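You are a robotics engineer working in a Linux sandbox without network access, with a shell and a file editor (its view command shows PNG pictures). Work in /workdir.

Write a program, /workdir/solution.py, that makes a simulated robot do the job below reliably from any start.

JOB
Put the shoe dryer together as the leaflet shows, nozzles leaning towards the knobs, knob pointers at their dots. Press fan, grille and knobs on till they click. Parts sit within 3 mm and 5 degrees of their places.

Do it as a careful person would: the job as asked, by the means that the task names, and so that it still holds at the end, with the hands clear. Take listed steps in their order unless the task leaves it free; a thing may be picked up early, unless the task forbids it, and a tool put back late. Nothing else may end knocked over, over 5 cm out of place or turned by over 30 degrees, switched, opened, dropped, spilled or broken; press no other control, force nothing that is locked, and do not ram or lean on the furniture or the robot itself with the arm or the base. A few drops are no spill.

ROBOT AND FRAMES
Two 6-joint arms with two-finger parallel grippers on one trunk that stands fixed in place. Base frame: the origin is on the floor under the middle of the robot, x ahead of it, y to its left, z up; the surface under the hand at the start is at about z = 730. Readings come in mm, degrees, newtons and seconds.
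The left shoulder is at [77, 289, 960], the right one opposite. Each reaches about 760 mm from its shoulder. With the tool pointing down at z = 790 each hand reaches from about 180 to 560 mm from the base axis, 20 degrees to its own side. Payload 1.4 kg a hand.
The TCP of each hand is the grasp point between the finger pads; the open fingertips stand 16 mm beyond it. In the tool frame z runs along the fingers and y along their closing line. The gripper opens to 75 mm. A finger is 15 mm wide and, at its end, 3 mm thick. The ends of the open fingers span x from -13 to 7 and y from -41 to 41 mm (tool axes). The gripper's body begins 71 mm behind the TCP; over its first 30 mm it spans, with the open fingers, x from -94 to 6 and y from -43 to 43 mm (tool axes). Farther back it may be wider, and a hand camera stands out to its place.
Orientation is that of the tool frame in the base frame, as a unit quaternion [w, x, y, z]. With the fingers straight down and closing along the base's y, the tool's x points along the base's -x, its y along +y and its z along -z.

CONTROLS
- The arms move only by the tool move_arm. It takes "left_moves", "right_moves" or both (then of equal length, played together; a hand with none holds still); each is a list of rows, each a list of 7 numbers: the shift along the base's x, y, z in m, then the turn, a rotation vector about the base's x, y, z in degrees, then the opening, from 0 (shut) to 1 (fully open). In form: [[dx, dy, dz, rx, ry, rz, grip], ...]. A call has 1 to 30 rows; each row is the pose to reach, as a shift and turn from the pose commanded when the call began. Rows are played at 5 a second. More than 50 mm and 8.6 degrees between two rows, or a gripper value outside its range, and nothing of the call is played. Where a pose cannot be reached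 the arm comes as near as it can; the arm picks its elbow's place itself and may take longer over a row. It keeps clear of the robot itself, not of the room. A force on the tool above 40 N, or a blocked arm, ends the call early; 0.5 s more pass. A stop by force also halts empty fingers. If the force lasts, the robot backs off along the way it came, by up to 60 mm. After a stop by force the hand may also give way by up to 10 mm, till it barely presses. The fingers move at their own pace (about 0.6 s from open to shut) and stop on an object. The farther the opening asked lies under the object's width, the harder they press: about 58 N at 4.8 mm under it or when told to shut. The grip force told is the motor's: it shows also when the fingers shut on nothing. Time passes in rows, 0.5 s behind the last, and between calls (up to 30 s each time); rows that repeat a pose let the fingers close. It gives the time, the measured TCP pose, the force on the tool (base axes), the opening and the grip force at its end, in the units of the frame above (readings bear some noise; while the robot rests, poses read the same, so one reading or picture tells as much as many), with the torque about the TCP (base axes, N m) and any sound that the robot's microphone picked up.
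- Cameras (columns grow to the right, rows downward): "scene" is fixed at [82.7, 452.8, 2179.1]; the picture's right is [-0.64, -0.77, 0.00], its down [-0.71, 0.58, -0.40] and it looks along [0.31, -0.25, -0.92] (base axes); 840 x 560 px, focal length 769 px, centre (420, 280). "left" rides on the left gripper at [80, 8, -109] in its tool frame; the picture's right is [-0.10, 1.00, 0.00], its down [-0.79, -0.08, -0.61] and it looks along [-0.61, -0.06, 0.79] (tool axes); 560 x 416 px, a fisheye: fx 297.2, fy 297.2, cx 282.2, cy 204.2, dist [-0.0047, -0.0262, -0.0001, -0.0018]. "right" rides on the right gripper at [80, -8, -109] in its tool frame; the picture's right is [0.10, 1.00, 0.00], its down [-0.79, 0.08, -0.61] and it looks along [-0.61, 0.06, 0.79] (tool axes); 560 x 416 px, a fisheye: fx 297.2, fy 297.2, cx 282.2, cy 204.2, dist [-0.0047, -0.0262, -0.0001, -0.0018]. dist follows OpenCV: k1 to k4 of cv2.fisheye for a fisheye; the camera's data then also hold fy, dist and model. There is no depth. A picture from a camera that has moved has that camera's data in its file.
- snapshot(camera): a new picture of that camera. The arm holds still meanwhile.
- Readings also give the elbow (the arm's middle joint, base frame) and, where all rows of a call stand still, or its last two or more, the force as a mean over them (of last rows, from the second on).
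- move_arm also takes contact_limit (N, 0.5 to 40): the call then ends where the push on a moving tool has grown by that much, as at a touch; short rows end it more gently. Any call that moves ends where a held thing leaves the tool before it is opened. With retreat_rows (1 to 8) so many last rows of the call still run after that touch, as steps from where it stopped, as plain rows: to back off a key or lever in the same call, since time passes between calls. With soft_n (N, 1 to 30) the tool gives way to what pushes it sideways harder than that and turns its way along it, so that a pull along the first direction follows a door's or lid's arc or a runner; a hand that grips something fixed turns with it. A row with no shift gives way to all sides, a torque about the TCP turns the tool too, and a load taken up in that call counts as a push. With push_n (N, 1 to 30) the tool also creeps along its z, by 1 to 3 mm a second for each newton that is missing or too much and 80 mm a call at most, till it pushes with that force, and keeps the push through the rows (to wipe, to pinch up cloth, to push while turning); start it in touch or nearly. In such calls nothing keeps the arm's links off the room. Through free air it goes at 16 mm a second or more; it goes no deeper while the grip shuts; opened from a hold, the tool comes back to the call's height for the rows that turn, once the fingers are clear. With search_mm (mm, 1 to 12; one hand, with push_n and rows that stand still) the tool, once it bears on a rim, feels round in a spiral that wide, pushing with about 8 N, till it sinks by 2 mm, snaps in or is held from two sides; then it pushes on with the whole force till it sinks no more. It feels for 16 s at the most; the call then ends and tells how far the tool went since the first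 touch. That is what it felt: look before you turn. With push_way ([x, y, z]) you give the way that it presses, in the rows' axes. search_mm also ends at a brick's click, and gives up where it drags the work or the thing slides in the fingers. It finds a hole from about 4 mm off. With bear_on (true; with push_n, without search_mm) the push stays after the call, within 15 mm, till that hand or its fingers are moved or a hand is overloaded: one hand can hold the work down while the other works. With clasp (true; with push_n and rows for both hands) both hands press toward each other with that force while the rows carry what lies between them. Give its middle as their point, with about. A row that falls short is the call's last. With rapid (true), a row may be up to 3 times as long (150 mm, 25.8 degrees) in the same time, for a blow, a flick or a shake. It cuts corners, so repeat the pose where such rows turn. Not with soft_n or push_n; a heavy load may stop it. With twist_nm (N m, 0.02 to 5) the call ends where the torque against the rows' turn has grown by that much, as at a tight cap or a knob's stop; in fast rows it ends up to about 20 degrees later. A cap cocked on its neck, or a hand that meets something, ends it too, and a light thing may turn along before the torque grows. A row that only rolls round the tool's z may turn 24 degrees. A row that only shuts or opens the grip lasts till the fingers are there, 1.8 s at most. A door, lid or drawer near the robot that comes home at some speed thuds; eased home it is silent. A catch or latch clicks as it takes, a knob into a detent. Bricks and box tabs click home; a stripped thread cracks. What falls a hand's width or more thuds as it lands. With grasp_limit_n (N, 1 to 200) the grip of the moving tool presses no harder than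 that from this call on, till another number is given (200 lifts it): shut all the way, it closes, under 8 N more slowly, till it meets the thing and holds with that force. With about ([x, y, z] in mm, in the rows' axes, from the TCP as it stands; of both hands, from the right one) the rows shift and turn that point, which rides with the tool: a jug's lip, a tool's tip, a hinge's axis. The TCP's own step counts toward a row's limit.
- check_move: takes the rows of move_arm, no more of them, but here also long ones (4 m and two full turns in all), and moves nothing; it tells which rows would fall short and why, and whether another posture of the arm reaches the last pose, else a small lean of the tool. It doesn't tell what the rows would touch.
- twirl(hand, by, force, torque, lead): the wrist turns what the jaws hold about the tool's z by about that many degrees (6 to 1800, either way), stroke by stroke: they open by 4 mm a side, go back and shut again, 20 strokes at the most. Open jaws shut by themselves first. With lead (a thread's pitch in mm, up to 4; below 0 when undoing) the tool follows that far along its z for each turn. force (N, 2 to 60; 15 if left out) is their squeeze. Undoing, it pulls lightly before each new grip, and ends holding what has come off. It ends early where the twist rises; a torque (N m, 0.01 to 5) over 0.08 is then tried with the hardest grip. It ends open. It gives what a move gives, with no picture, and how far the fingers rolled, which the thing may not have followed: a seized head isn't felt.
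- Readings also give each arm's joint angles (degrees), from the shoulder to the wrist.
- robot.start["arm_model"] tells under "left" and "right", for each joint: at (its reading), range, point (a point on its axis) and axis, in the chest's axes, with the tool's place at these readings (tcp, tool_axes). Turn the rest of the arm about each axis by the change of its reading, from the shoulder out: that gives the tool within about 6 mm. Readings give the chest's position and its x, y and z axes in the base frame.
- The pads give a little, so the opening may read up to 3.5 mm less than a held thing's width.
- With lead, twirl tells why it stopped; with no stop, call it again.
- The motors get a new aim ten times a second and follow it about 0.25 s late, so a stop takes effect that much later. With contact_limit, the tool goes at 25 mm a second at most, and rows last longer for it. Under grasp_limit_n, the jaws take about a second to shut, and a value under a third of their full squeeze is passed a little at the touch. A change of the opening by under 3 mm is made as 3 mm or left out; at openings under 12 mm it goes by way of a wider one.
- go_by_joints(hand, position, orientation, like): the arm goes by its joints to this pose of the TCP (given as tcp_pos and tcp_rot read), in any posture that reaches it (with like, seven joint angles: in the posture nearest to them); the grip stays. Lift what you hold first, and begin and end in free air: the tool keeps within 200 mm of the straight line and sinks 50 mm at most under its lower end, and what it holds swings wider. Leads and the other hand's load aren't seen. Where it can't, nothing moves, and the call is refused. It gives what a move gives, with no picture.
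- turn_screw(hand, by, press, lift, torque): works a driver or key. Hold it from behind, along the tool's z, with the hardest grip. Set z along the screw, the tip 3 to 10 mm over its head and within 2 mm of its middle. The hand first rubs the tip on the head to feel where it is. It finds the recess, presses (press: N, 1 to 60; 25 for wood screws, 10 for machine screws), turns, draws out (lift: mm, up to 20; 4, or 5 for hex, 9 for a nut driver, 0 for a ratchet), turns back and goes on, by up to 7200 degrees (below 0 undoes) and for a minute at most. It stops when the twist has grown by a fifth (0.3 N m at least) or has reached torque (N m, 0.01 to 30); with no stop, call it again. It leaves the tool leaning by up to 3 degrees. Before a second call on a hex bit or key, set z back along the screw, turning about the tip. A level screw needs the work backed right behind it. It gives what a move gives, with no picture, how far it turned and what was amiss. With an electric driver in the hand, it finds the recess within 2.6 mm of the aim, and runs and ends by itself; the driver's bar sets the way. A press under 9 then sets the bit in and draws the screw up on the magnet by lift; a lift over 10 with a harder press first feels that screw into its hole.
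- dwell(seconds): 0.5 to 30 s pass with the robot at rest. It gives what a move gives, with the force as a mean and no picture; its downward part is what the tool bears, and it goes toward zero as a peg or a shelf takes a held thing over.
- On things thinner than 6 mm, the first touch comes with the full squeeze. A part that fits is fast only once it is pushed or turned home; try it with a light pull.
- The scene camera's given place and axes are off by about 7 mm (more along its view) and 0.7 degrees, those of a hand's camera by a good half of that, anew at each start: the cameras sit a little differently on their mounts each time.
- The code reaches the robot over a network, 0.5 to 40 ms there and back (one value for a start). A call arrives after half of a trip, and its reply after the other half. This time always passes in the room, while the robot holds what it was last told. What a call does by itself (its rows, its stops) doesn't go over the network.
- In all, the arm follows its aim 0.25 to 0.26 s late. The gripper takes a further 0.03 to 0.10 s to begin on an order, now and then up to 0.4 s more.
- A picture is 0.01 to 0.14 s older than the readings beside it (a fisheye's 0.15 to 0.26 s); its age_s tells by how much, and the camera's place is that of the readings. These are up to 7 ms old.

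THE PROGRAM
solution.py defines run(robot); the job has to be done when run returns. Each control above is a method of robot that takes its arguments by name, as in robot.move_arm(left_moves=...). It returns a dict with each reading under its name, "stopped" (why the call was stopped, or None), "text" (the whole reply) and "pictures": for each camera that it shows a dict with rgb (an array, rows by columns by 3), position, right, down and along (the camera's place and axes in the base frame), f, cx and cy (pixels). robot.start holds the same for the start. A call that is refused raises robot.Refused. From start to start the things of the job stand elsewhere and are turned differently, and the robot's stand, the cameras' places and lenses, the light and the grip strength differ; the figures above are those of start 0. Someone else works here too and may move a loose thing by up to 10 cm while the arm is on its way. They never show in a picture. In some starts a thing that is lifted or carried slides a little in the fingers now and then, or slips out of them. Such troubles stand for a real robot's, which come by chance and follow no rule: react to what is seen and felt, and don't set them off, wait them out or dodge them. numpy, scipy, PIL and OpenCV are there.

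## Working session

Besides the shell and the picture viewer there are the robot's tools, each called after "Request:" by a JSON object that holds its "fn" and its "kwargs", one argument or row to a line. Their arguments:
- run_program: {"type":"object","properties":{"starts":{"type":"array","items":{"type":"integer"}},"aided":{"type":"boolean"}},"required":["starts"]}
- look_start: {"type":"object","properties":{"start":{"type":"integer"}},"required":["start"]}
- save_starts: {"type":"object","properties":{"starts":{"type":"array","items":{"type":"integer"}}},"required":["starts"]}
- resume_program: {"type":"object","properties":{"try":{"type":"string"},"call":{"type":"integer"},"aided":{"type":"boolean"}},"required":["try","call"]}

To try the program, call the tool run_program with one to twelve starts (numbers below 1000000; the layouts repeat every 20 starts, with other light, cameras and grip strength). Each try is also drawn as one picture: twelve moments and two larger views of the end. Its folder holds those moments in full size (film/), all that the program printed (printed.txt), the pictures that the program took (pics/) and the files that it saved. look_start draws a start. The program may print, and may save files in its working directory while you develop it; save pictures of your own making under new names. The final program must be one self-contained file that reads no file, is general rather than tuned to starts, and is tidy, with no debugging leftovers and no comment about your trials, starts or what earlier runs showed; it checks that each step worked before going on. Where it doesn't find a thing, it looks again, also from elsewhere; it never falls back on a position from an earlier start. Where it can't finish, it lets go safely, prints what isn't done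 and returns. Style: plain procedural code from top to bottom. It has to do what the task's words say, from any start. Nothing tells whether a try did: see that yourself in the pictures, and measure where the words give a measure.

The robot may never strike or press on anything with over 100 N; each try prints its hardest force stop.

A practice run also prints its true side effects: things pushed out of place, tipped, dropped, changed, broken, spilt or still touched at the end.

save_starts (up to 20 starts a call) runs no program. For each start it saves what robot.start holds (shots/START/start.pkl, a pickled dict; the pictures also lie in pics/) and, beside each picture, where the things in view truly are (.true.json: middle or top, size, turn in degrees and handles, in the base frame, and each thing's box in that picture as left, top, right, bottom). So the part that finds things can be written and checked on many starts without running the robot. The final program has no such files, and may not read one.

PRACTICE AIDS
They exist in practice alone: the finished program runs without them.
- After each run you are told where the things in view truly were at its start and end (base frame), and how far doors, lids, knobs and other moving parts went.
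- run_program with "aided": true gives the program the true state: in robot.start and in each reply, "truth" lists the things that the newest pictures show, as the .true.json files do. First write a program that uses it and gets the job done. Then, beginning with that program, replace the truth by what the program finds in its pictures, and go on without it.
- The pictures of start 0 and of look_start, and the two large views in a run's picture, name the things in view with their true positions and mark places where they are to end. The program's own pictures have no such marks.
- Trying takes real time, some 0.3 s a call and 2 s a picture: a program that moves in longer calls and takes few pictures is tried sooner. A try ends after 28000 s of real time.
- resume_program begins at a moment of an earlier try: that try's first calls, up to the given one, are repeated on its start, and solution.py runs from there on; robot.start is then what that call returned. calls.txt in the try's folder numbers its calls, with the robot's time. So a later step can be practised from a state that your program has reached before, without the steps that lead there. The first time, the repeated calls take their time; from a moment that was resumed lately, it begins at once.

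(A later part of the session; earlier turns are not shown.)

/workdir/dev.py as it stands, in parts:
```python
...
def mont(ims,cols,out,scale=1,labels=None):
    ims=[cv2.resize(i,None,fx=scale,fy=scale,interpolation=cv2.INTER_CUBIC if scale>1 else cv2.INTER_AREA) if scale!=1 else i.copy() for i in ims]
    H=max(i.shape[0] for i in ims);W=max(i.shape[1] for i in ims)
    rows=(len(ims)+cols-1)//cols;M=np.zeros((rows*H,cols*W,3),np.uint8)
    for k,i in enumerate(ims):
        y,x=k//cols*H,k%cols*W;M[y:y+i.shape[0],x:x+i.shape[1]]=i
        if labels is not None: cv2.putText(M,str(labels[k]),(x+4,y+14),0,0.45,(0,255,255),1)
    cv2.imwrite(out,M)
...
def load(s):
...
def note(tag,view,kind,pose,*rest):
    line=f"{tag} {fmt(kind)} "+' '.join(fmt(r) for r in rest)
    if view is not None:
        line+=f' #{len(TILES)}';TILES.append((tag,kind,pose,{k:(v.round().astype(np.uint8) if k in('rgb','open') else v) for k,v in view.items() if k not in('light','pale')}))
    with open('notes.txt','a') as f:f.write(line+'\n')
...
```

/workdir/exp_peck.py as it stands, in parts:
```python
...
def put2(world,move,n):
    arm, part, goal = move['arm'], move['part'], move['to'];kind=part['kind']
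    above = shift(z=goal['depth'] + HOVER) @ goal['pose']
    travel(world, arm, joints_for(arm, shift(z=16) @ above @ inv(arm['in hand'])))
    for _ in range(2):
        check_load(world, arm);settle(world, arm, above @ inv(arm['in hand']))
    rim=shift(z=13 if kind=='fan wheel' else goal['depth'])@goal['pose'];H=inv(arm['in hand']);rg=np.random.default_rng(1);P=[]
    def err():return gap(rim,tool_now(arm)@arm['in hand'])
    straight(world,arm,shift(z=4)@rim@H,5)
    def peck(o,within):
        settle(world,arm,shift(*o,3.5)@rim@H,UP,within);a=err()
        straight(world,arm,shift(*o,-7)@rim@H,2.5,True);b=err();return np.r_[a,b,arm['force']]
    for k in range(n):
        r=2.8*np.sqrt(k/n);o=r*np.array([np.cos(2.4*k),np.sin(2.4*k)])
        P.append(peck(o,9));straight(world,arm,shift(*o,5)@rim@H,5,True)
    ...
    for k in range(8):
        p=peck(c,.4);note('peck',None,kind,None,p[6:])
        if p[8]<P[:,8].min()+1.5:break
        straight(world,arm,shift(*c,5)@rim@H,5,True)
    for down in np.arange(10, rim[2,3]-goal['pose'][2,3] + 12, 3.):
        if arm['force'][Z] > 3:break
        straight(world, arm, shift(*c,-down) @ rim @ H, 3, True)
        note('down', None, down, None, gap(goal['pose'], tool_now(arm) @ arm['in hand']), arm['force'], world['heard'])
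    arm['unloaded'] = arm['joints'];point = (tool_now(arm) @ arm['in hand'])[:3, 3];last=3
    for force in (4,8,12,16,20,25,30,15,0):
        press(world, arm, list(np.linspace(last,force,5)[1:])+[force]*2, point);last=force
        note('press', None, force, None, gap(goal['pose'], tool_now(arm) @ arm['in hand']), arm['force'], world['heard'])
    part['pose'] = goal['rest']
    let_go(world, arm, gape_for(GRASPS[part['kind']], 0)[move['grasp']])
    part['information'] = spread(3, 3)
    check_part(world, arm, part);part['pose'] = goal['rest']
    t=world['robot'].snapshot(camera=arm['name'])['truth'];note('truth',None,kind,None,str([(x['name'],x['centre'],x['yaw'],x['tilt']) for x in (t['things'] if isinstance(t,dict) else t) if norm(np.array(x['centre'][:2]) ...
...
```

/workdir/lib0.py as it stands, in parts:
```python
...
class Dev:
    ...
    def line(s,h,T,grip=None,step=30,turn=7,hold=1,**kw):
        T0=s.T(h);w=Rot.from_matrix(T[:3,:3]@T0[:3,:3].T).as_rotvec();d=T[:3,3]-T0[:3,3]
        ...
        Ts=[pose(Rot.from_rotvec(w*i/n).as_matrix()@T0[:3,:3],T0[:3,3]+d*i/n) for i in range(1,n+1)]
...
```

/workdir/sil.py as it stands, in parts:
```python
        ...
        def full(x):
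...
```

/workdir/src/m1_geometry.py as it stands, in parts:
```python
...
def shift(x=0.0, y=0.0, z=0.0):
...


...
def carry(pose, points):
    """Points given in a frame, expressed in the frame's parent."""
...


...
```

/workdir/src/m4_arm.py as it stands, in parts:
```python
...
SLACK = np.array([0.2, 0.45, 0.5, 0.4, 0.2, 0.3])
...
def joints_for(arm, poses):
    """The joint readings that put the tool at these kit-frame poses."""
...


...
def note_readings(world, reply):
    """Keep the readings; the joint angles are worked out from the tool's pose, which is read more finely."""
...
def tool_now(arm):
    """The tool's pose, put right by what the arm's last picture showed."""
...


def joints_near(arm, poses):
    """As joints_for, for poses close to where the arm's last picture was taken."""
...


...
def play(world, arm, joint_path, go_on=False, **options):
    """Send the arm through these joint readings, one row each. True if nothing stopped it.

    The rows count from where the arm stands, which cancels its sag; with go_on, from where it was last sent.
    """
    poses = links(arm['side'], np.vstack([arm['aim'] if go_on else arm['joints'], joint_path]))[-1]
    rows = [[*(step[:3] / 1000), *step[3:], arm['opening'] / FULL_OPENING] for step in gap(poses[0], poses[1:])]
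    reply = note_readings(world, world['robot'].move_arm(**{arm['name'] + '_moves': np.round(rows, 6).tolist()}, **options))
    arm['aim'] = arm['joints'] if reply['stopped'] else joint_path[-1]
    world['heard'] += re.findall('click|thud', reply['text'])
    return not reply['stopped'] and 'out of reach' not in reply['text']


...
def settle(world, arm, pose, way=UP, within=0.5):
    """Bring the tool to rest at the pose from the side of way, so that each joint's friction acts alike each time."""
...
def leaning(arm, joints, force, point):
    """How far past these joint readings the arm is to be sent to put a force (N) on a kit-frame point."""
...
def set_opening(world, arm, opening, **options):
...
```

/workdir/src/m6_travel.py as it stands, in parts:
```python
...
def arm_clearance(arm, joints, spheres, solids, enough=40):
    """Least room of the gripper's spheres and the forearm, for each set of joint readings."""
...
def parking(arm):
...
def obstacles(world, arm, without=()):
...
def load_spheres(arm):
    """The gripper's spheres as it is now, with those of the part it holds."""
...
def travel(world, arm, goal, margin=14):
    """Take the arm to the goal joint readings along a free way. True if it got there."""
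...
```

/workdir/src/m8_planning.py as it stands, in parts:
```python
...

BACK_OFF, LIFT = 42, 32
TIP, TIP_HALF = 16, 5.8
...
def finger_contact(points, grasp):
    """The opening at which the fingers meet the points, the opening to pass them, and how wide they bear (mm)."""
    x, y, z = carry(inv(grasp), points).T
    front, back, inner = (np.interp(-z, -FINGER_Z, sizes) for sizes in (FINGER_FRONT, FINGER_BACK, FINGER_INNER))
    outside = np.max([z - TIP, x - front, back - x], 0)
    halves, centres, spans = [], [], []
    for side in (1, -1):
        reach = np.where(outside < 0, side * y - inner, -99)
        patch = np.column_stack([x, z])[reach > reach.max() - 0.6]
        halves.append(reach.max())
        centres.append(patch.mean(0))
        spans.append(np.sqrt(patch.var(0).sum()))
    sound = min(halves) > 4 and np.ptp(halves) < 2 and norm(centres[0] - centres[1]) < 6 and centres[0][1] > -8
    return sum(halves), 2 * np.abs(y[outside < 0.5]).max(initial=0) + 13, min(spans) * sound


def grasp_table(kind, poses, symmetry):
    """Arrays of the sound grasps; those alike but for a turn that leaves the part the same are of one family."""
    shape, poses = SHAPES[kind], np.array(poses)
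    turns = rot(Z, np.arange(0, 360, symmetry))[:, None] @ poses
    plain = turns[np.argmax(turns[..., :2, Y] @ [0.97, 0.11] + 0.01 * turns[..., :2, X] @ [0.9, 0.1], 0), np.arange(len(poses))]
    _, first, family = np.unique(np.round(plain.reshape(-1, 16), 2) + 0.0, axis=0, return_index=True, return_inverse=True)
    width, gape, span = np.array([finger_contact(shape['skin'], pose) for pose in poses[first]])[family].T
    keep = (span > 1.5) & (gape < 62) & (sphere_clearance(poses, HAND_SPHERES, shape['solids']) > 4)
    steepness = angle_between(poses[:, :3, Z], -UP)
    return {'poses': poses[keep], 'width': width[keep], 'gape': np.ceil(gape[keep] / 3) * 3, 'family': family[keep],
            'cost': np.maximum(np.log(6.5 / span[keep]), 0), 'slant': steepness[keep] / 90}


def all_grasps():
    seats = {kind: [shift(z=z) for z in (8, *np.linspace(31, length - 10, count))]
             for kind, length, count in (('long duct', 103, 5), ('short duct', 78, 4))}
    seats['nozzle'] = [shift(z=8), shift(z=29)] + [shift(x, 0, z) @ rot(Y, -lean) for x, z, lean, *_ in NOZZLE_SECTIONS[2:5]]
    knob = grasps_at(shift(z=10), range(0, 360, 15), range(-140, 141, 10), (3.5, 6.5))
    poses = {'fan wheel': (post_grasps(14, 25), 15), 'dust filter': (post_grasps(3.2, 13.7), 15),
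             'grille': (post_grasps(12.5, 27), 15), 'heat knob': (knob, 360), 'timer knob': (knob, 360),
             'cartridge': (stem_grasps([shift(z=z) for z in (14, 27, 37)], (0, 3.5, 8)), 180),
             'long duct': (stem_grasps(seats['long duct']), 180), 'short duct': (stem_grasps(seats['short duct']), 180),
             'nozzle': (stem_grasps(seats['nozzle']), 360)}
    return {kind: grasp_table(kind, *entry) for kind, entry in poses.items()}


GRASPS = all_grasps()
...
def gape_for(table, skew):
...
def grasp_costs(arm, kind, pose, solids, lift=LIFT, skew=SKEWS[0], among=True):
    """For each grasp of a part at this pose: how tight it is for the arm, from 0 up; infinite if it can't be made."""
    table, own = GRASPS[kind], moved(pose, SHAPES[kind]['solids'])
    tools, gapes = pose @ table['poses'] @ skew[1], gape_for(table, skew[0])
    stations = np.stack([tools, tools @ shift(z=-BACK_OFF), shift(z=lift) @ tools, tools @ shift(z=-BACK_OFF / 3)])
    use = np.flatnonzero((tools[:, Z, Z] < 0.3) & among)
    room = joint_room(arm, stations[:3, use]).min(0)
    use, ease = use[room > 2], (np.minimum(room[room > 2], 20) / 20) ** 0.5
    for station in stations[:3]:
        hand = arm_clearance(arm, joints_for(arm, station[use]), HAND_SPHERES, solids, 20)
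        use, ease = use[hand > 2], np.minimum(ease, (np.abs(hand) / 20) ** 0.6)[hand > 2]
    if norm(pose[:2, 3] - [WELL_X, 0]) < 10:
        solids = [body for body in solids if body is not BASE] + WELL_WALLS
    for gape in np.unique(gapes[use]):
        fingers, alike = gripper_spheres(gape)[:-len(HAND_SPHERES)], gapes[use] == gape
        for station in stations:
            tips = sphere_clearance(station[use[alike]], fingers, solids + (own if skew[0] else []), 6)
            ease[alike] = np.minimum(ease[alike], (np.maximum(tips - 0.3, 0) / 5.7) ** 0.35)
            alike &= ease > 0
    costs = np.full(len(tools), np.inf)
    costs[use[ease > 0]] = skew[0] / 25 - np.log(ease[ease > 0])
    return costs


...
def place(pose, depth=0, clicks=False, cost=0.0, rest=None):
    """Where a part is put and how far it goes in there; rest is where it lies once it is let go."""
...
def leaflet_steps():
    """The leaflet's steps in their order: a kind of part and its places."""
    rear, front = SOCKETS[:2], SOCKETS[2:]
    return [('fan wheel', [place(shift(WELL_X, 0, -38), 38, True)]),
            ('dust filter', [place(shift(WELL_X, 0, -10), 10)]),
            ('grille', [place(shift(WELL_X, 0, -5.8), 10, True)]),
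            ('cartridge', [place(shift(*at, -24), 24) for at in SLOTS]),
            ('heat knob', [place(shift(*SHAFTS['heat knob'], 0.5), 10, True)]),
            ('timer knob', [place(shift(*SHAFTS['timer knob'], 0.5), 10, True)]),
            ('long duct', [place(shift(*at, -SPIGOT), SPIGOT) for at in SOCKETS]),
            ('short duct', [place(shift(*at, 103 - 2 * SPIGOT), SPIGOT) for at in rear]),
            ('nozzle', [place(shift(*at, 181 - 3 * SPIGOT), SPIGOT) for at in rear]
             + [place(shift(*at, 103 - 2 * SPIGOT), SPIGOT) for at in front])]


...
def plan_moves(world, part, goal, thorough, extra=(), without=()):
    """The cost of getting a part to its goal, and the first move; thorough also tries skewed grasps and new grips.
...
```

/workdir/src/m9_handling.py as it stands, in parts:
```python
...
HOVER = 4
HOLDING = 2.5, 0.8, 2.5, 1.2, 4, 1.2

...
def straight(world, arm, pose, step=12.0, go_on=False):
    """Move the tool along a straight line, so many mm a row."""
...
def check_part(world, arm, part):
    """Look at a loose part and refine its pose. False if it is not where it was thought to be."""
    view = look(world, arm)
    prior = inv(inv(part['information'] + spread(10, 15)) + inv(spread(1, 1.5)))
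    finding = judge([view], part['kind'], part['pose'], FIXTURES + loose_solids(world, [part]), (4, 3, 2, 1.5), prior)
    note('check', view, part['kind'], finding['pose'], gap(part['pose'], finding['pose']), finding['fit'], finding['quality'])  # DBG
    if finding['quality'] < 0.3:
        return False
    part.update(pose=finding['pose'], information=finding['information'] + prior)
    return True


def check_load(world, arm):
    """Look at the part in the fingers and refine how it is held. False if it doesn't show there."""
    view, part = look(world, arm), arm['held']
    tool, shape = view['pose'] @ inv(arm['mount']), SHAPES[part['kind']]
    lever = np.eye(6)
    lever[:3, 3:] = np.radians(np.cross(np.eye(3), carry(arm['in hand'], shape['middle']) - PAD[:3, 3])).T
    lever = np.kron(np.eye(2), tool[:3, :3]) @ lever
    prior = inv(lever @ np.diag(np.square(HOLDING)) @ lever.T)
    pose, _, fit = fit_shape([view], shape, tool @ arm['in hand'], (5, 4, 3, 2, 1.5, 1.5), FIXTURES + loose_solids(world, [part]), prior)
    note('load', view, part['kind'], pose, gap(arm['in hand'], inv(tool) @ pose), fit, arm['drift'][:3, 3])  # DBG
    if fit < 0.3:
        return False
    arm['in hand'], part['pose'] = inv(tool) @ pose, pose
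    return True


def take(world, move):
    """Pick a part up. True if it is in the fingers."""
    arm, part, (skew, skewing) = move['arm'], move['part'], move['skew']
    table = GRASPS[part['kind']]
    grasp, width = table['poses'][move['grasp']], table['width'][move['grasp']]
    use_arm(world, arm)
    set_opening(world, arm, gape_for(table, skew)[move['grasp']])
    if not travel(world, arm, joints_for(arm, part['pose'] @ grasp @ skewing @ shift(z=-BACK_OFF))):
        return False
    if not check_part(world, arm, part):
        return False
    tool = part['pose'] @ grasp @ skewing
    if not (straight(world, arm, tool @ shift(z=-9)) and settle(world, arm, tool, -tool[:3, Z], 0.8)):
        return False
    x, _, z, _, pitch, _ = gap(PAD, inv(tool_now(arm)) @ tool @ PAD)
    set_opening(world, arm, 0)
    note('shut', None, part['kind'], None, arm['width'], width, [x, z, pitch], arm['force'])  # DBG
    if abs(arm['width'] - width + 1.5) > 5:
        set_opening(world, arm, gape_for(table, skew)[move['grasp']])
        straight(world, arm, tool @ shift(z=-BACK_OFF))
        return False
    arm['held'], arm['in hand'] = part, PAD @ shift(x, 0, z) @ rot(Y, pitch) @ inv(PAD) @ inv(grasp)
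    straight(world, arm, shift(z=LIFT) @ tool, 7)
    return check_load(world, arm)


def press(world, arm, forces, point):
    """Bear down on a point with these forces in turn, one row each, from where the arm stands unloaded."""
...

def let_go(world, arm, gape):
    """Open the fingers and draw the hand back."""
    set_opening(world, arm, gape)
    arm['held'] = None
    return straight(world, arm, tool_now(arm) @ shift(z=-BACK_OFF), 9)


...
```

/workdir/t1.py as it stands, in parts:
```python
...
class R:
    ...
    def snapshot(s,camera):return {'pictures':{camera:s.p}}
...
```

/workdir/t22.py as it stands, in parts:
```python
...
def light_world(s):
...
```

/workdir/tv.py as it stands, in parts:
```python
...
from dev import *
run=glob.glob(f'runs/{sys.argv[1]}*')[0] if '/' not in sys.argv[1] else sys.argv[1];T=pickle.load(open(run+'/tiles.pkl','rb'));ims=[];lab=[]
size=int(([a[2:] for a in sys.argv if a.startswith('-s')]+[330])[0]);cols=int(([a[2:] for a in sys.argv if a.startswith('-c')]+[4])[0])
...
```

View /workdir/tmp/v.png

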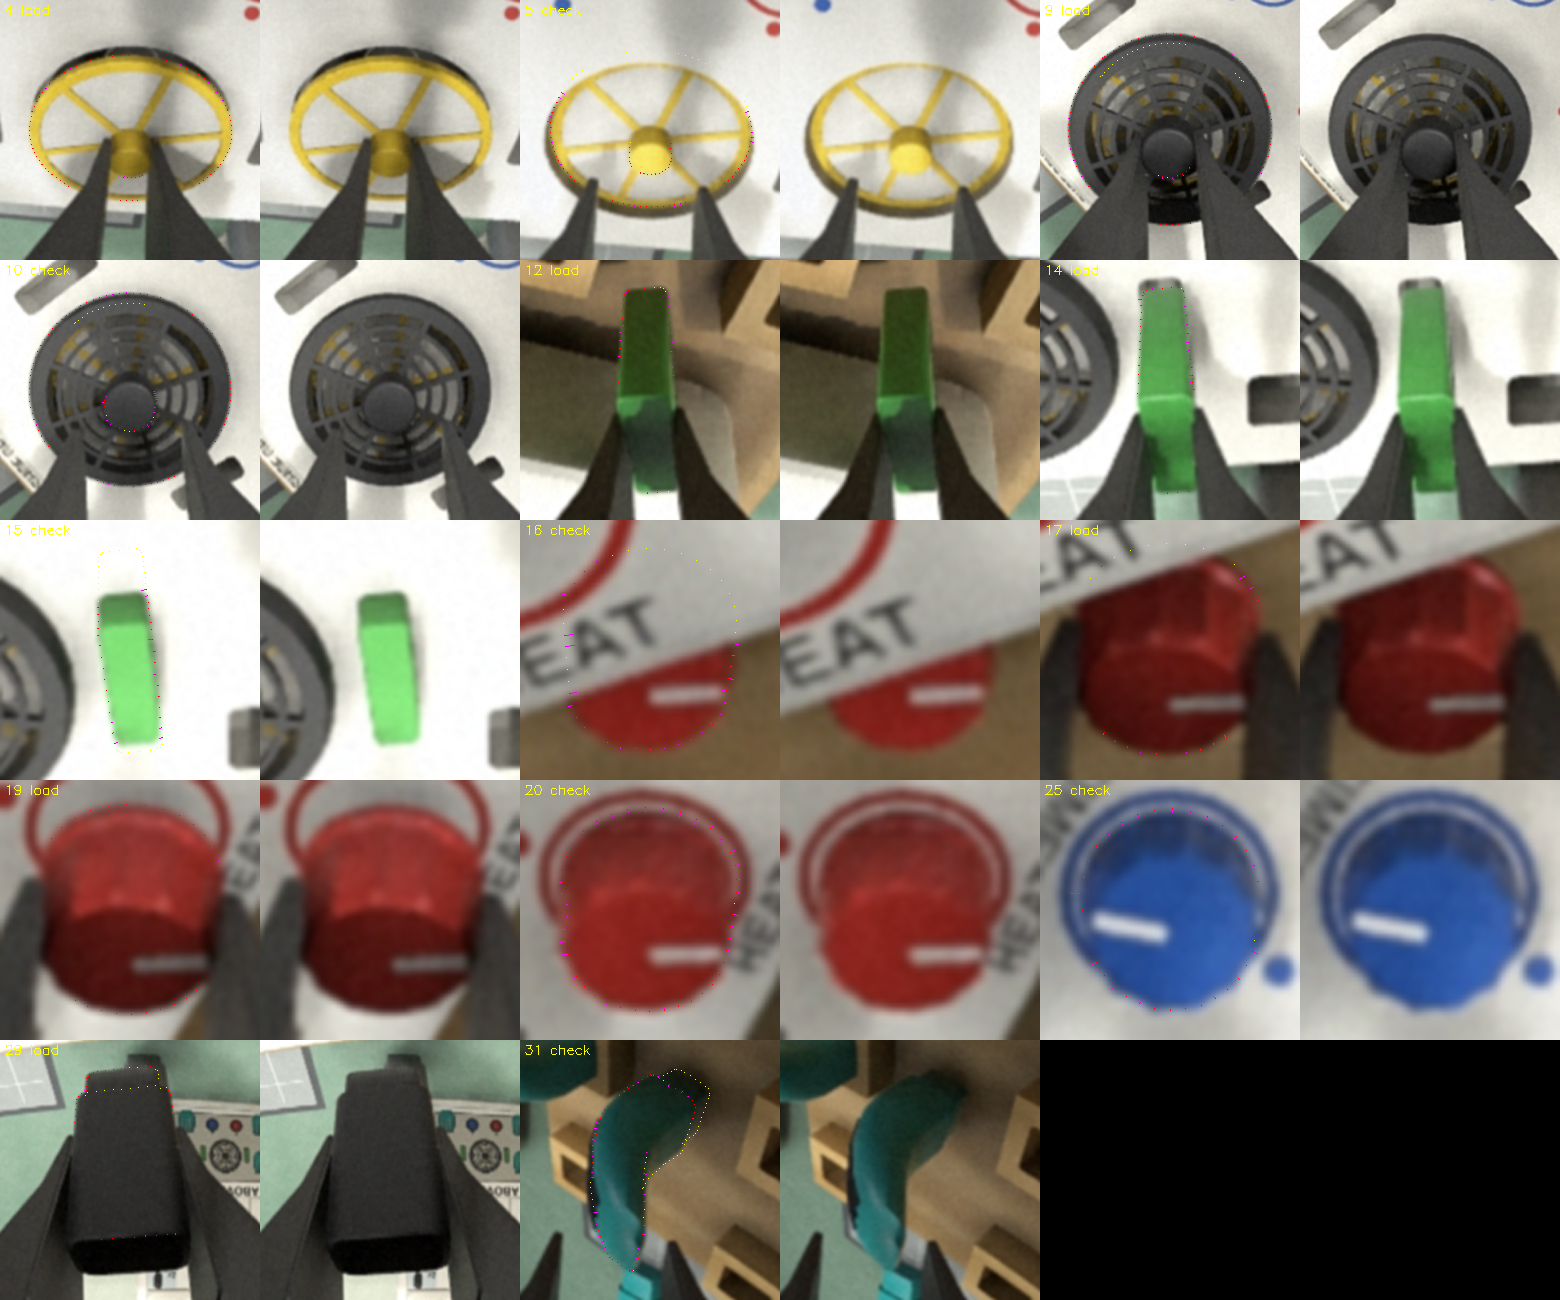

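```bash
cd /workdir && for n in 5645 13692; do sed -n "$((n-45)),$((n+2))p" runs/019*/texts.txt | grep -E "time|ft_force|mean|heard|tcp_pos" | tr '\n' ' '; echo; done; sed -n 5625,5648p runs/019*/texts.txt; python3 - <<'EOF'
from t22 import *
w,d=light_world(5);L,R=w['arms']
for a in w['arms']:a['joints']=parking(a)
pl=leaflet_steps()[6][1][0];parts=[p for p in w['parts'] if p['kind']=='long duct']
Rr=[plan_moves(w,p,pl,False) for p in parts];c,m=min(Rr,key=lambda x:x[0]);p=m['part'];T=GRASPS['long duct']
tool=p['pose']@T['poses'][m['grasp']];print(c,p['pose'][:3,3],tool)
L['width']=51;q=joints_for(L,tool@shift(z=-BACK_OFF));print(q,arm_clearance(L,np.array([q,L['joints']]),load_spheres(L),obstacles(w,L)))
import dev
dev.follow=lambda *a,**k:print('route',a[2]) or True
print(travel(w,L,q))
EOF
```

```text
left_ft_force: [1.0, 0.0, 21.8] left_mean force: [0.59, 0.04, 21.07] right_tcp_pos: [214.7, -519.6, 1002.9] right_ft_force: [-0.5, 0.0, 0.0] right_mean force: [-0.16, 0.27, -0.4] 265 time: 549.8 left_tcp_pos: [420.2, 42.0, 821.0] left_ft_force: [-1.7, 1.5, 23.9] left_mean force: [-1.23, 1.31, 23.76] right_tcp_pos: [214.7, -519.6, 1002.9] right_ft_force: [0.1, 0.1, 0.0] right_mean force: [0.31, -0.73, 0.07] heard: snap 266 time: 551.6 
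left_ft_force: [0.1, 0.0, -0.7] left_mean force: [-0.16, 0.03, 0.03] right_tcp_pos: [343.7, 2.6, 823.7] right_ft_force: [0.1, -0.2, 13.1] right_mean force: [0.65, -0.25, 12.76] 645 time: 1128.9 left_tcp_pos: [213.1, 516.9, 1000.6] left_ft_force: [-0.2, -0.5, 0.9] left_mean force: [0.12, -0.05, -0.06] right_tcp_pos: [343.9, 1.6, 822.3] right_ft_force: [-0.7, -0.8, 17.4] right_mean force: [0.12, -0.49, 15.98] heard: snap 646 time: 1130.6 
left_ft_force: [-1.7, 1.5, 23.9]
left_mean force: [-1.23, 1.31, 23.76]
left_torque: [-0.21, -0.29, -0.01]
left_gripper_width: 20.4
left_finger_force: 59.9
left_joint angles: [26.5, 45.9, 0.0, 79.1, 56.1, 80.7, 86.6]
left_elbow: [248.1, 206.1, 1144.0]
right_tcp_pos: [214.7, -519.6, 1002.9]
right_tcp_rot: [0.12, 0.458, 0.878, -0.064]
right_ft_force: [0.1, 0.1, 0.0]
right_mean force: [0.31, -0.73, 0.07]
right_torque: [0.02, -0.01, -0.02]
right_gripper_width: 30.4
right_finger_force: 0.1
right_joint angles: [-54.8, -5.4, 0.0, 103.9, 65.9, 90.2, 0.3]
right_elbow: [57.0, -295.9, 1222.9]
left joints allow a turn about the tool's z of: [210.0, -30.0]
chest position: [-0.3, 0.1, 959.9]
chest axes: [[1.0, 0.0, 0.0004], [0.0, 1.0, 0.0], [-0.0004, 0.0, 1.0]]
head pan, tilt: [6.0, 63.6]
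heard: snap

266 time: 551.6
left_tcp_pos: [417.7, 43.3, 816.9]
1.0000000000016214 [-85.88 186.22 -57.79] [[ -0.57   0.82   0.   -85.96]
 [  0.82   0.57   0.   186.1 ]
 [  0.     0.    -1.    -4.29]
 [  0.     0.     0.     1.  ]]
[-21.97  14.37 122.06  43.23  -0.23  33.06] [11.7 40. ]
False
```

```bash
cd /workdir
python3 - <<'EOF'
p='src/m8_planning.py';s=open(p).read()
s=s.replace("BACK_OFF, LIFT = 42, 32","BACK_OFF, LIFT = 36, 32")
s=s.replace('''    """The opening at which the fingers meet the points, the opening to pass them, and how wide they bear (mm)."""''','''    """The openings to meet the points and to pass them, how wide the pads bear, and how far back they are clear."""''')
s=s.replace("    return sum(halves), 2 * np.abs(y[outside < 0.5]).max(initial=0) + 13, min(spans) * sound","    between = outside < 0.5\n    return sum(halves), 2 * np.abs(y[between]).max(initial=0) + 13, min(spans) * sound, TIP + 16 - z[between].min(initial=0)")
s=s.replace("width, gape, span = np.array","width, gape, span, back = np.array")
s=s.replace("'cost': np.maximum(np.log(6.5 / span[keep]), 0), 'slant'","'back': np.maximum(back[keep], BACK_OFF), 'cost': np.maximum(np.log(6.5 / span[keep]), 0) + back[keep] / 150, 'slant'")
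s=s.replace("tools @ shift(z=-BACK_OFF), shift(z=lift) @ tools, tools @ shift(z=-BACK_OFF / 3)","tools @ shift(z=-table['back']), shift(z=lift) @ tools, tools @ shift(z=-table['back'] / 3)")
s=s.replace("[place(shift(*at, -24), 24) for at in SLOTS]","[place(shift(*at, -28), 28) for at in SLOTS]")
open(p,'w').write(s)
p='src/m4_arm.py';s=open(p).read()
s=s.replace("re.findall('click|thud', reply['text'])","re.findall('heard: (.*)', reply['text'])")
open(p,'w').write(s)
p='src/m9_handling.py';s=open(p).read()
s=s.replace("shift(z=-BACK_OFF))):","shift(z=-table['back'][move['grasp']]))):").replace("straight(world, arm, tool @ shift(z=-BACK_OFF))","straight(world, arm, tool @ shift(z=-table['back'][move['grasp']]))")
s=s.replace("def let_go(world, arm, gape):","def let_go(world, arm, gape, back=BACK_OFF):").replace("tool_now(arm) @ shift(z=-BACK_OFF), 9","tool_now(arm) @ shift(z=-back), 9")
s=s.replace("finding['quality'] < 0.3:","finding['quality'] < 0.1:").replace("if fit < 0.3:","if fit < 0.2:").replace("HOLDING = 2.5, 0.8, 2.5, 1.2, 4, 1.2","HOLDING = 1.0, 0.8, 1.0, 0.6, 0.8, 0.6")
open(p,'w').write(s)
EOF
cat > exp_search.py <<'EOF'
import sys
sys.path.insert(0,'/workdir')
import dev
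from dev import *
from rec import Rec
import exp_peck
RES=[]
def put2(world,move,n):
    arm, part, goal = move['arm'], move['part'], move['to'];kind=part['kind']
    above = shift(z=goal['depth'] + HOVER) @ goal['pose']
    travel(world, arm, joints_for(arm, shift(z=16) @ above @ inv(arm['in hand'])))
    for _ in range(2):
        check_load(world, arm);settle(world, arm, above @ inv(arm['in hand']))
    rim=shift(z=13 if kind=='fan wheel' else goal['depth'])@goal['pose'];H=inv(arm['in hand']);rg=np.random.default_rng(1)
    def err():return gap(rim,tool_now(arm)@arm['in hand'])
    straight(world,arm,shift(z=4)@rim@H,5)
    def search(o,N,builtin=False):
        settle(world,arm,shift(*o,4)@rim@H,UP,.7)
        g=joints_near(arm,shift(*o,4)@rim@H);down=np.sign(joints_near(arm,shift(*o,-2)@rim@H)-g)
        if builtin:
            straight(world,arm,shift(*o,-2)@rim@H,2.5,True);t0=world['robot'].log[-1][2]['time'];a=err()
            rep=note_readings(world,world['robot'].move_arm(**{arm['name']+'_moves':[[0]*7]*3},push_n=8,push_way=[0,0,-1],search_mm=5))
            note('builtin',None,kind,None,a[:3],err(),arm['force'],rep['time']-t0,[l for l in rep['text'].split('\n') if not l.startswith(('left','right','chest','head','time'))],rep['stopped'])
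            from_=world['robot'].log[-1][2]
            for k in range(12):
                if arm['force'][2]<1.5:break
                play(world,arm,[joints_near(arm,shift(z=3)@tool_now(arm))]*3)
            return [np.r_[a,0,0,0,0],np.r_[err(),arm['force'],0]]
        off=-SLACK*down
        def go(pos,F,dirs,rows=4):
            q=joints_near(arm,shift(*pos)@rim@H);q=q+leaning(arm,q,F,rim[:3,3])+off+SLACK*dirs
            play(world,arm,np.linspace(arm['aim'],q,rows+1)[1:],True)
        go([*o,-1],np.zeros(3),down,3);go([*o,-1],-N*UP,down,3)
        tr=[np.r_[err(),arm['force'],0]];drag=.3*N
        for k in range(24):
            z=tr[-1][2]
            if z<-3.2-.1*N:break
            a=np.radians(k*(180+24));way=np.array([np.cos(a),np.sin(a),0]);R=min(2.5+.15*k,4.5)
            pos=np.r_[o,-1]+R*way;dq=joints_near(arm,shift(*pos)@rim@H)-arm['joints']
            go(pos,drag*way-N*UP,np.clip(dq/.15,-1,1)*.0+np.clip((joints_near(arm,shift(*(4*way))@rim@H)-joints_near(arm,rim@H))/.3,-1,1),5)
            e=err();tr.append(np.r_[e,arm['force'],drag]);drag=np.clip(drag+.08*(R-(e[:2]-o)@way[:2]),0,N)
        note('search',None,kind,None,o,N,len(tr)-1,tr[-1],world['heard']);go([*o,-1],np.zeros(3),0*down)
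        return tr
    for k in range(n):
        o=1.5*np.array([np.cos(2.4*k),np.sin(2.4*k)])
        RES.append((kind,o,search(o,(3,5)[k%2],k==n-1 and kind not in('heat knob','timer knob','fan wheel'))));pickle.dump(RES,open('search.pkl','wb'))
        straight(world,arm,shift(*o,6)@rim@H,4)
    for k in range(3):
        tr=search(np.zeros(2),4)
        if tr[-1][2]<-3:break
        straight(world,arm,shift(0,0,6)@rim@H,4)
    arm['aim']=arm['joints'];straight(world,arm,shift(z=-4)@tool_now(arm),3,True)
    note('before loosen',None,kind,None,err(),arm['force'])
    w0=arm['width'];set_opening(world,arm,w0+5);set_opening(world,arm,w0+5)
    part['pose'] = goal['rest'];T=GRASPS[kind]
    let_go(world, arm, gape_for(T, 0)[move['grasp']],T['back'][move['grasp']])
    def truth():
        t=world['robot'].snapshot(camera=arm['name'])['truth'];note('truth',None,kind,None,str([(x['name'],x['centre'],x['yaw'],x['tilt']) for x in (t['things'] if isinstance(t,dict) else t) if norm(np.array(x['centre'][:2])-exp_peck.ORG-goal['pose'][:2,3])<25]),world['heard'])
    truth()
    if goal['clicks']:
        set_opening(world,arm,0);top=goal['pose'][2,3]+SHAPES[kind]['skin'][:,2].max()
        T=tool_now(arm);T[:3,3]=np.r_[goal['pose'][:2,3],top+8]-T[:3,2]*16
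        straight(world,arm,shift(z=8)@T,8);settle(world,arm,T,UP,1)
        for k in range(8):
            straight(world,arm,shift(z=-3*k-3)@T,3,True)
            if arm['force'][2]>3:break
        arm['unloaded']=arm['joints'];point=carry(tool_now(arm),[0,0,16]);last=2
        note('touch',None,kind,None,point-goal['pose'][:3,3],top-goal['pose'][2,3])
        for force in (6,10,14,18,22,26,15,2):
            if world['heard'] and force>last:continue
            press(world, arm, list(np.linspace(last,force,5)[1:])+[force]*2, point);last=force
            note('press', None, force, None, carry(tool_now(arm),[0,0,16])-goal['pose'][:3,3], arm['force'], world['heard'])
        straight(world,arm,shift(z=35)@tool_now(arm),8);truth()
exp_peck.put2=put2
EOF
cat > solution.py <<'EOF'
import sys
sys.path.insert(0,'/workdir')
from exp_search import *
def run(robot):exp_peck.go(robot,range(8),5)
EOF
cat > t26.py <<'EOF'
from dev import *
K=pickle.load(open(glob.glob(f'runs/{sys.argv[1]}*')[0]+'/search.pkl','rb'));ims=[]
for kind,o,tr in K:
    im=np.full((160,160,3),255,np.uint8);P=np.array(tr)
    for r in (2,4,6):cv2.circle(im,(80,80),11*r,(200,200,200),1)
    px=np.round(80+11*P[:,:2]*[1,-1]).astype(int)
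    for a,b,p in zip(px,px[1:],P[1:]):
        t=np.clip(1+p[2]/4,0,1);cv2.line(im,a,b,(0,int(180*(1-t)),int(255*t)),1)
    cv2.circle(im,px[0],3,(255,0,0),-1);cv2.circle(im,px[-1],3,(0,160,0) if P[-1,2]<-3 else (0,0,255),-1)
    cv2.putText(im,f'{kind} {len(P)-1}',(3,12),0,.4,(0,0,0),1);ims.append(im)
mont(ims,10,'tmp/v.png')
EOF
```

```text
(no output)
```

Request:
{"fn": "resume_program", "kwargs": {
  "try": "runs/011_start5",
  "call": 79,
  "aided": true
}}

```text
start 5: the program ran to its end; ended at 1396 s after 848 calls; force stops 0; side effects: none; picture: runs/020_start5/film.png
truly, at the start (base frame, mm): long duct middle [463.0, 429.0, 792.0], turned 0.0 degrees; dryer nozzle middle [523.0, -104.0, 784.0], turned 86.0 degrees; long duct middle [313.0, 227.0, 792.0], turned -56.0 degrees; dryer nozzle middle [617.0, -242.0, 741.0], turned 105.0 degrees; long duct middle [559.0, 149.0, 781.0], turned 81.0 degrees; dryer nozzle middle [409.0, -228.0, 784.0], turned 172.0 degrees; long duct middle [331.0, 526.0, 748.0], turned -116.0 degrees; dryer nozzle middle [379.0, -299.0, 786.0], turned -90.0 degrees; short duct middle [348.0, 295.0, 780.0], turned -167.0 degrees; charcoal cartridge middle [215.0, 415.0, 763.0], turned 162.0 degrees; short duct middle [541.0, 301.0, 769.0], turned -6.0 degrees; charcoal cartridge middle [438.0, 209.0, 763.0], turned -155.0 degrees; dust filter middle [273.0, -325.0, 748.0], turned 172.0 degrees; heat knob middle [283.0, 83.0, 750.0], turned 160.0 degrees; timer knob middle [217.0, -16.0, 750.0], turned -119.0 degrees; fan wheel middle [214.0, -196.0, 753.0], turned 21.0 degrees
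truly, at the end (base frame, mm): long duct middle [463.0, 429.0, 792.0], turned 0.0 degrees; dryer nozzle middle [523.0, -104.0, 784.0], turned 86.0 degrees; long duct middle [448.0, 139.0, 832.0], turned -90.0 degrees; dryer nozzle middle [617.0, -242.0, 741.0], turned 105.0 degrees; long duct middle [559.0, 149.0, 781.0], turned 81.0 degrees; dryer nozzle middle [409.0, -228.0, 784.0], turned 172.0 degrees; long duct middle [331.0, 526.0, 748.0], turned -116.0 degrees; dryer nozzle middle [379.0, -299.0, 786.0], turned -90.0 degrees; short duct middle [448.0, 138.0, 905.0], turned -90.0 degrees; charcoal cartridge middle [215.0, 415.0, 763.0], turned 162.0 degrees; short duct middle [541.0, 301.0, 769.0], turned -6.0 degrees; charcoal cartridge middle [416.0, 99.0, 793.0], turned -90.0 degrees; dust filter middle [420.0, 40.0, 796.0], turned 103.0 degrees; heat knob middle [342.0, 72.0, 808.0], turned 119.0 degrees; timer knob middle [342.0, 8.0, 809.0], turned 113.0 degrees; fan grille middle [420.0, 40.0, 808.0], turned -60.0 degrees
```

```bash
cd /workdir; grep -v -E "^(load|shut|check)" runs/020*/notes.txt | cut -c1-260; python3 t26.py 020
```

```text
PLAN fan wheel 2.80 left 0.00 True 5.00 1
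search fan wheel [1.5 0.0] 3 15 [3.1 2.0 -5.1 0.7 0.9 0.2 -4.6 1.4 1.0 0.8] []
search fan wheel [-1.1 1.0] 5 1 [3.9 3.0 -9.7 0.5 0.6 -0.0 0.3 -4.3 1.8 1.5] []
search fan wheel [0.1 -1.5] 3 24 [-0.1 9.8 -2.6 2.9 1.4 -0.1 0.7 -3.8 9.0 2.8] []
search fan wheel [0.9 1.2] 5 21 [-1.3 8.0 -6.2 0.7 -0.0 -0.0 3.9 -2.8 -0.3 3.2] []
search fan wheel [-1.5 -0.3] 3 24 [-1.1 10.4 -2.0 2.9 0.7 -0.1 -2.3 -1.1 10.4 2.9] []
search fan wheel [0.0 0.0] 4 24 [0.8 8.0 -0.9 2.0 0.8 -0.4 -7.9 6.4 5.5 3.7] []
search fan wheel [0.0 0.0] 4 19 [3.7 12.7 -4.1 1.4 -0.2 -0.2 -0.9 -0.5 2.5 3.5] []
before loosen fan wheel [0.8 7.7 -5.6 1.3 0.6 -0.0] [-0.5 2.6 2.3]
truth fan wheel [('fan wheel', [420.0, 40.0, 774.0], -99.0, 0)] []
touch fan wheel [-0.2 -0.3 22.9] 25.00
press 6 [-0.8 -0.2 21.9] [0.2 0.7 7.5] []
press 10 [-1.0 0.0 20.7] [0.6 -0.7 10.9] []
press 14 [-1.7 -1.0 20.2] [-0.5 0.7 13.3] []
press 18 [-1.9 -0.7 18.8] [1.2 -0.9 19.1] ['snap']
press 15 [-1.7 -0.6 19.3] [0.1 0.3 15.1] ['snap']
press 2 [-0.6 0.4 21.8] [-2.4 2.0 2.4] ['snap']
truth fan wheel [('fan wheel', [420.0, 40.0, 773.0], -99.0, 0)] ['snap']
PLAN dust filter 2.11 right 0.00 True 15.00 228
search dust filter [1.5 0.0] 3 0 [-0.4 -0.6 -8.9 -0.5 0.2 0.1 1.3 0.9 1.3 0.0] []
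search dust filter [-1.1 1.0] 5 1 [3.0 -2.2 -6.4 -0.1 0.2 -0.1 -0.6 0.3 0.3 1.5] []
search dust filter [0.1 -1.5] 3 3 [1.8 -2.2 -6.6 -0.7 0.8 0.3 -4.9 -5.1 -0.9 0.7] []
search dust filter [0.9 1.2] 5 0 [-0.5 -0.9 -9.3 -0.5 0.4 -0.2 -0.2 -0.5 2.9 0.0] []
builtin dust filter [-2.2 -2.0 0.2] [1.0 -1.1 -8.4 0.2 -0.8 0.0] [-0.7 -0.4 6.4] 4.90 ['the right tool went since the first touch: [1.8, 1.5, -9.2]', 'stopped in row 3 (right hand): it sank and bears again, or is held from two sides; the commanded pose is now 
search dust filter [0.0 0.0] 4 0 [0.1 -1.1 -8.3 -0.4 0.3 -0.3 2.2 2.4 3.8 0.0] []
before loosen dust filter [0.1 -0.5 -5.0 -0.4 0.2 -0.0] [-4.9 -2.8 0.7]
truth dust filter [('dust filter', [420.0, 40.0, 796.0], 103.0, 0), ('fan wheel', [420.0, 40.0, 773.0], -99.0, 0)] []
PLAN grille 1.90 left 0.00 True 10.00 303
search grille [1.5 0.0] 3 0 [-1.1 2.0 -6.8 0.9 0.7 0.0 0.3 1.1 1.4 0.0] []
search grille [-1.1 1.0] 5 0 [-2.6 3.3 -6.9 1.0 0.1 0.1 2.6 -0.5 3.6 0.0] []
search grille [0.1 -1.5] 3 0 [-1.0 -0.4 -6.3 0.3 0.3 -0.0 1.6 -0.9 3.4 0.0] []
search grille [0.9 1.2] 5 0 [-0.6 4.4 -8.0 1.0 0.6 0.1 1.4 0.0 6.0 0.0] []
builtin grille [-1.2 -1.1 -0.7] [-2.0 -3.1 -9.6 -3.5 2.7 -0.2] [0.3 2.2 8.5] 18.20 ['the left tool went since the first touch: [0.9, -0.8, -1.5]'] None
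search grille [0.0 0.0] 4 0 [-1.8 2.5 -7.0 1.0 0.6 0.2 -2.6 1.0 1.6 0.0] []
before loosen grille [2.5 0.3 -2.4 0.0 0.0 0.2] [0.5 -0.9 -0.9]
truth grille [('dust filter', [420.0, 40.0, 796.0], 103.0, 0), ('fan wheel', [420.0, 40.0, 773.0], -99.0, 0)] []
touch grille [0.1 -0.9 27.6] 27.00
press 6 [-0.1 0.1 26.5] [-0.7 0.4 7.2] []
press 10 [-0.2 0.1 25.7] [0.8 -0.1 11.7] []
press 14 [0.4 1.0 24.7] [-0.1 0.3 15.6] []
press 18 [-0.5 0.8 23.8] [0.2 0.5 18.4] []
press 22 [-0.8 1.2 22.2] [0.2 -0.1 22.0] ['snap']
press 15 [-0.2 0.7 23.9] [-0.2 0.8 15.0] ['snap']
press 2 [-0.2 -0.6 26.7] [1.0 0.3 3.3] ['snap']
truth grille [('dust filter', [420.0, 40.0, 796.0], 103.0, 0), ('fan wheel', [420.0, 40.0, 773.0], -99.0, 0)] ['snap']
PLAN cartridge 2.20 left 0.00 True 15.00 400
search cartridge [1.5 0.0] 3 0 [0.1 -1.3 -7.8 0.1 0.2 -0.0 -2.0 1.3 0.0 0.0] []
search cartridge [-1.1 1.0] 5 3 [2.1 1.5 -6.9 -0.1 0.0 -0.1 -1.3 -1.4 0.7 1.1] []
search cartridge [0.1 -1.5] 3 1 [2.4 0.7 -4.9 0.3 0.6 0.3 -1.5 0.0 -0.4 0.9] []
search cartridge [0.9 1.2] 5 12 [0.9 2.0 -8.1 -0.5 0.3 -0.1 0.1 -4.1 0.1 1.1] []
builtin cartridge [-1.9 -0.5 -0.6] [1.2 -0.8 -27.1 -0.6 -1.5 0.2] [-0.2 0.2 6.3] 6.50 ['the left tool went since the first touch: [1.5, -0.1, -27.3]', 'stopped in row 3 (left hand): it sank and bears again, or is held from two sides; the commanded pose is now 
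search cartridge [0.0 0.0] 4 7 [-0.4 0.7 -7.2 -0.4 -0.1 0.3 3.0 -2.0 -0.2 1.0] []
before loosen cartridge [1.6 -0.6 -0.6 -0.5 -0.2 0.1] [0.4 -0.5 -0.4]
truth cartridge [('charcoal cartridge', [416.0, 99.0, 793.0], -90.0, 0)] []
PLAN heat knob 2.65 right 0.00 True 10.00 489
search heat knob [1.5 0.0] 3 10 [4.1 0.8 -3.7 -0.8 0.6 0.1 -3.0 -1.9 0.1 0.3] []
search heat knob [-1.1 1.0] 5 24 [2.7 2.9 -2.4 0.0 0.2 0.3 -1.0 0.0 3.2 1.0] []
search heat knob [0.1 -1.5] 3 4 [3.3 -1.1 -7.6 0.7 -0.4 0.3 4.9 6.4 -1.1 0.7] []
search heat knob [0.9 1.2] 5 1 [4.3 -0.0 -10.5 -0.8 0.1 0.1 -2.0 -0.5 0.0 1.5] []
search heat knob [-1.5 -0.3] 3 3 [1.2 1.6 -6.1 -0.7 0.5 -0.1 -4.6 -5.0 -0.7 0.7] []
search heat knob [0.0 0.0] 4 3 [2.1 2.7 -10.1 -0.4 0.1 0.3 2.7 3.6 1.1 1.1] []
before loosen heat knob [1.9 1.0 -4.9 0.2 -0.2 0.2] [0.9 1.3 -0.5]
truth heat knob [('heat knob', [342.0, 72.0, 809.0], 119.0, 0)] []
touch heat knob [0.2 1.1 16.7] 17.60
press 6 [-0.0 0.7 15.7] [-0.7 -1.4 6.6] []
press 10 [-0.1 -0.2 15.0] [-0.8 -0.8 9.4] []
press 14 [-0.6 -0.7 14.1] [-0.1 -0.1 13.5] []
press 18 [-0.5 -0.6 13.1] [-0.5 -0.9 17.0] ['snap']
press 15 [-0.6 -0.1 13.4] [-1.9 -1.6 14.4] ['snap']
press 2 [0.3 1.3 15.5] [1.4 2.1 3.1] ['snap']
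truth heat knob [('heat knob', [342.0, 72.0, 808.0], 119.0, 0)] ['snap']
PLAN timer knob 3.00 right 0.00 True 10.00 623
search timer knob [1.5 0.0] 3 0 [-0.2 -0.4 -8.0 -0.4 0.4 -0.3 1.3 0.3 1.0 0.0] []
search timer knob [-1.1 1.0] 5 0 [-0.5 -1.1 -10.4 -1.1 -0.2 -0.2 1.0 0.9 4.0 0.0] []
search timer knob [0.1 -1.5] 3 5 [-1.3 0.7 -5.5 -0.8 0.3 0.1 -2.4 -2.0 0.2 0.6] []
search timer knob [0.9 1.2] 5 0 [0.3 -1.5 -10.3 -1.2 0.2 0.0 -0.5 0.2 2.3 0.0] []
search timer knob [-1.5 -0.3] 3 1 [1.9 -1.7 -4.2 -0.6 0.0 0.3 -1.0 0.0 0.7 0.9] []
search timer knob [0.0 0.0] 4 0 [0.1 -2.3 -8.5 -0.8 0.1 -0.1 -1.0 0.7 1.0 0.0] []
before loosen timer knob [1.7 -0.2 -2.3 -0.3 0.1 0.3] [0.7 1.1 0.8]
truth timer knob [('timer knob', [342.0, 9.0, 809.0], 118.0, 0)] []
touch timer knob [0.4 -0.1 16.9] 17.60
press 6 [1.3 -2.6 15.1] [-0.3 -0.7 6.5] []
press 10 [1.1 -2.7 14.3] [0.2 -0.0 11.1] []
press 14 [1.1 -3.2 13.8] [0.1 0.0 15.4] []
press 18 [1.1 -4.0 13.3] [1.2 0.4 19.8] []
press 22 [0.9 -4.7 12.9] [0.0 -0.5 22.1] []
press 26 [-1.0 -6.1 10.5] [-0.9 -0.2 25.6] []
press 15 [1.2 -3.3 13.7] [1.5 0.4 15.8] []
press 2 [0.7 -0.8 16.6] [1.6 0.8 3.4] []
truth timer knob [('timer knob', [342.0, 8.0, 809.0], 113.0, 0)] []
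PLAN long duct 1.25 left 0.00 True 10.00 715
search long duct [1.5 0.0] 3 0 [2.2 0.2 -7.2 0.3 0.4 0.1 -2.2 0.5 -0.6 0.0] []
search long duct [-1.1 1.0] 5 1 [4.3 1.9 -8.0 0.3 0.2 0.2 -2.2 1.1 -0.7 1.5] []
search long duct [0.1 -1.5] 3 2 [1.4 -1.7 -6.7 0.2 -0.4 0.3 2.5 0.0 -0.1 0.7] []
search long duct [0.9 1.2] 5 0 [2.0 -0.1 -10.8 -0.0 0.3 0.3 3.9 -1.0 1.3 0.0] []
builtin long duct [-0.9 -0.9 0.5] [3.2 -0.9 -17.9 -0.9 -2.1 0.2] [-0.3 0.4 8.2] 13.60 ['the left tool went since the first touch: [0.7, 2.0, -17.1]', 'stopped in row 3 (left hand): it sank and bears again, or is held from two sides; the commanded pose is now t
search long duct [0.0 0.0] 4 1 [4.8 2.3 -7.2 0.4 0.5 0.2 3.4 -2.4 0.2 1.2] []
before loosen long duct [1.6 0.1 -1.7 -0.0 0.1 0.0] [0.2 0.1 -1.1]
truth long duct [('long duct', [448.0, 138.0, 832.0], -90.0, 0)] []
PLAN short duct 1.30 left 0.00 True 20.00 785
search short duct [1.5 0.0] 3 0 [-5.2 1.6 -6.7 0.4 1.1 0.1 -3.5 1.3 -0.4 0.0] []
search short duct [-1.1 1.0] 5 1 [2.8 2.8 -12.1 0.9 1.0 0.3 -1.3 0.3 -1.3 1.5] []
search short duct [0.1 -1.5] 3 1 [4.0 -0.4 -4.9 0.1 0.4 -0.2 -0.9 0.7 0.0 0.9] []
search short duct [0.9 1.2] 5 0 [-6.1 3.6 -8.9 0.6 1.3 0.1 2.4 -0.3 0.8 0.0] []
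builtin short duct [-2.1 -1.0 -1.0] [0.1 -0.8 -18.0 -0.2 -1.1 -0.2] [0.1 -0.1 5.5] 5.40 ['the left tool went since the first touch: [1.7, 0.0, -17.3]', 'stopped in row 3 (left hand): it sank and bears again, or is held from two sides; the commanded pose is now
search short duct [0.0 0.0] 4 0 [-6.5 1.0 -6.0 0.4 0.9 -0.1 4.0 -1.4 0.5 0.0] []
before loosen short duct [1.4 -0.5 -0.9 0.0 -0.4 0.0] [0.8 0.0 -0.4]
truth short duct [('long duct', [448.0, 139.0, 832.0], -90.0, 0), ('short duct', [448.0, 138.0, 905.0], -90.0, 0)] []
```

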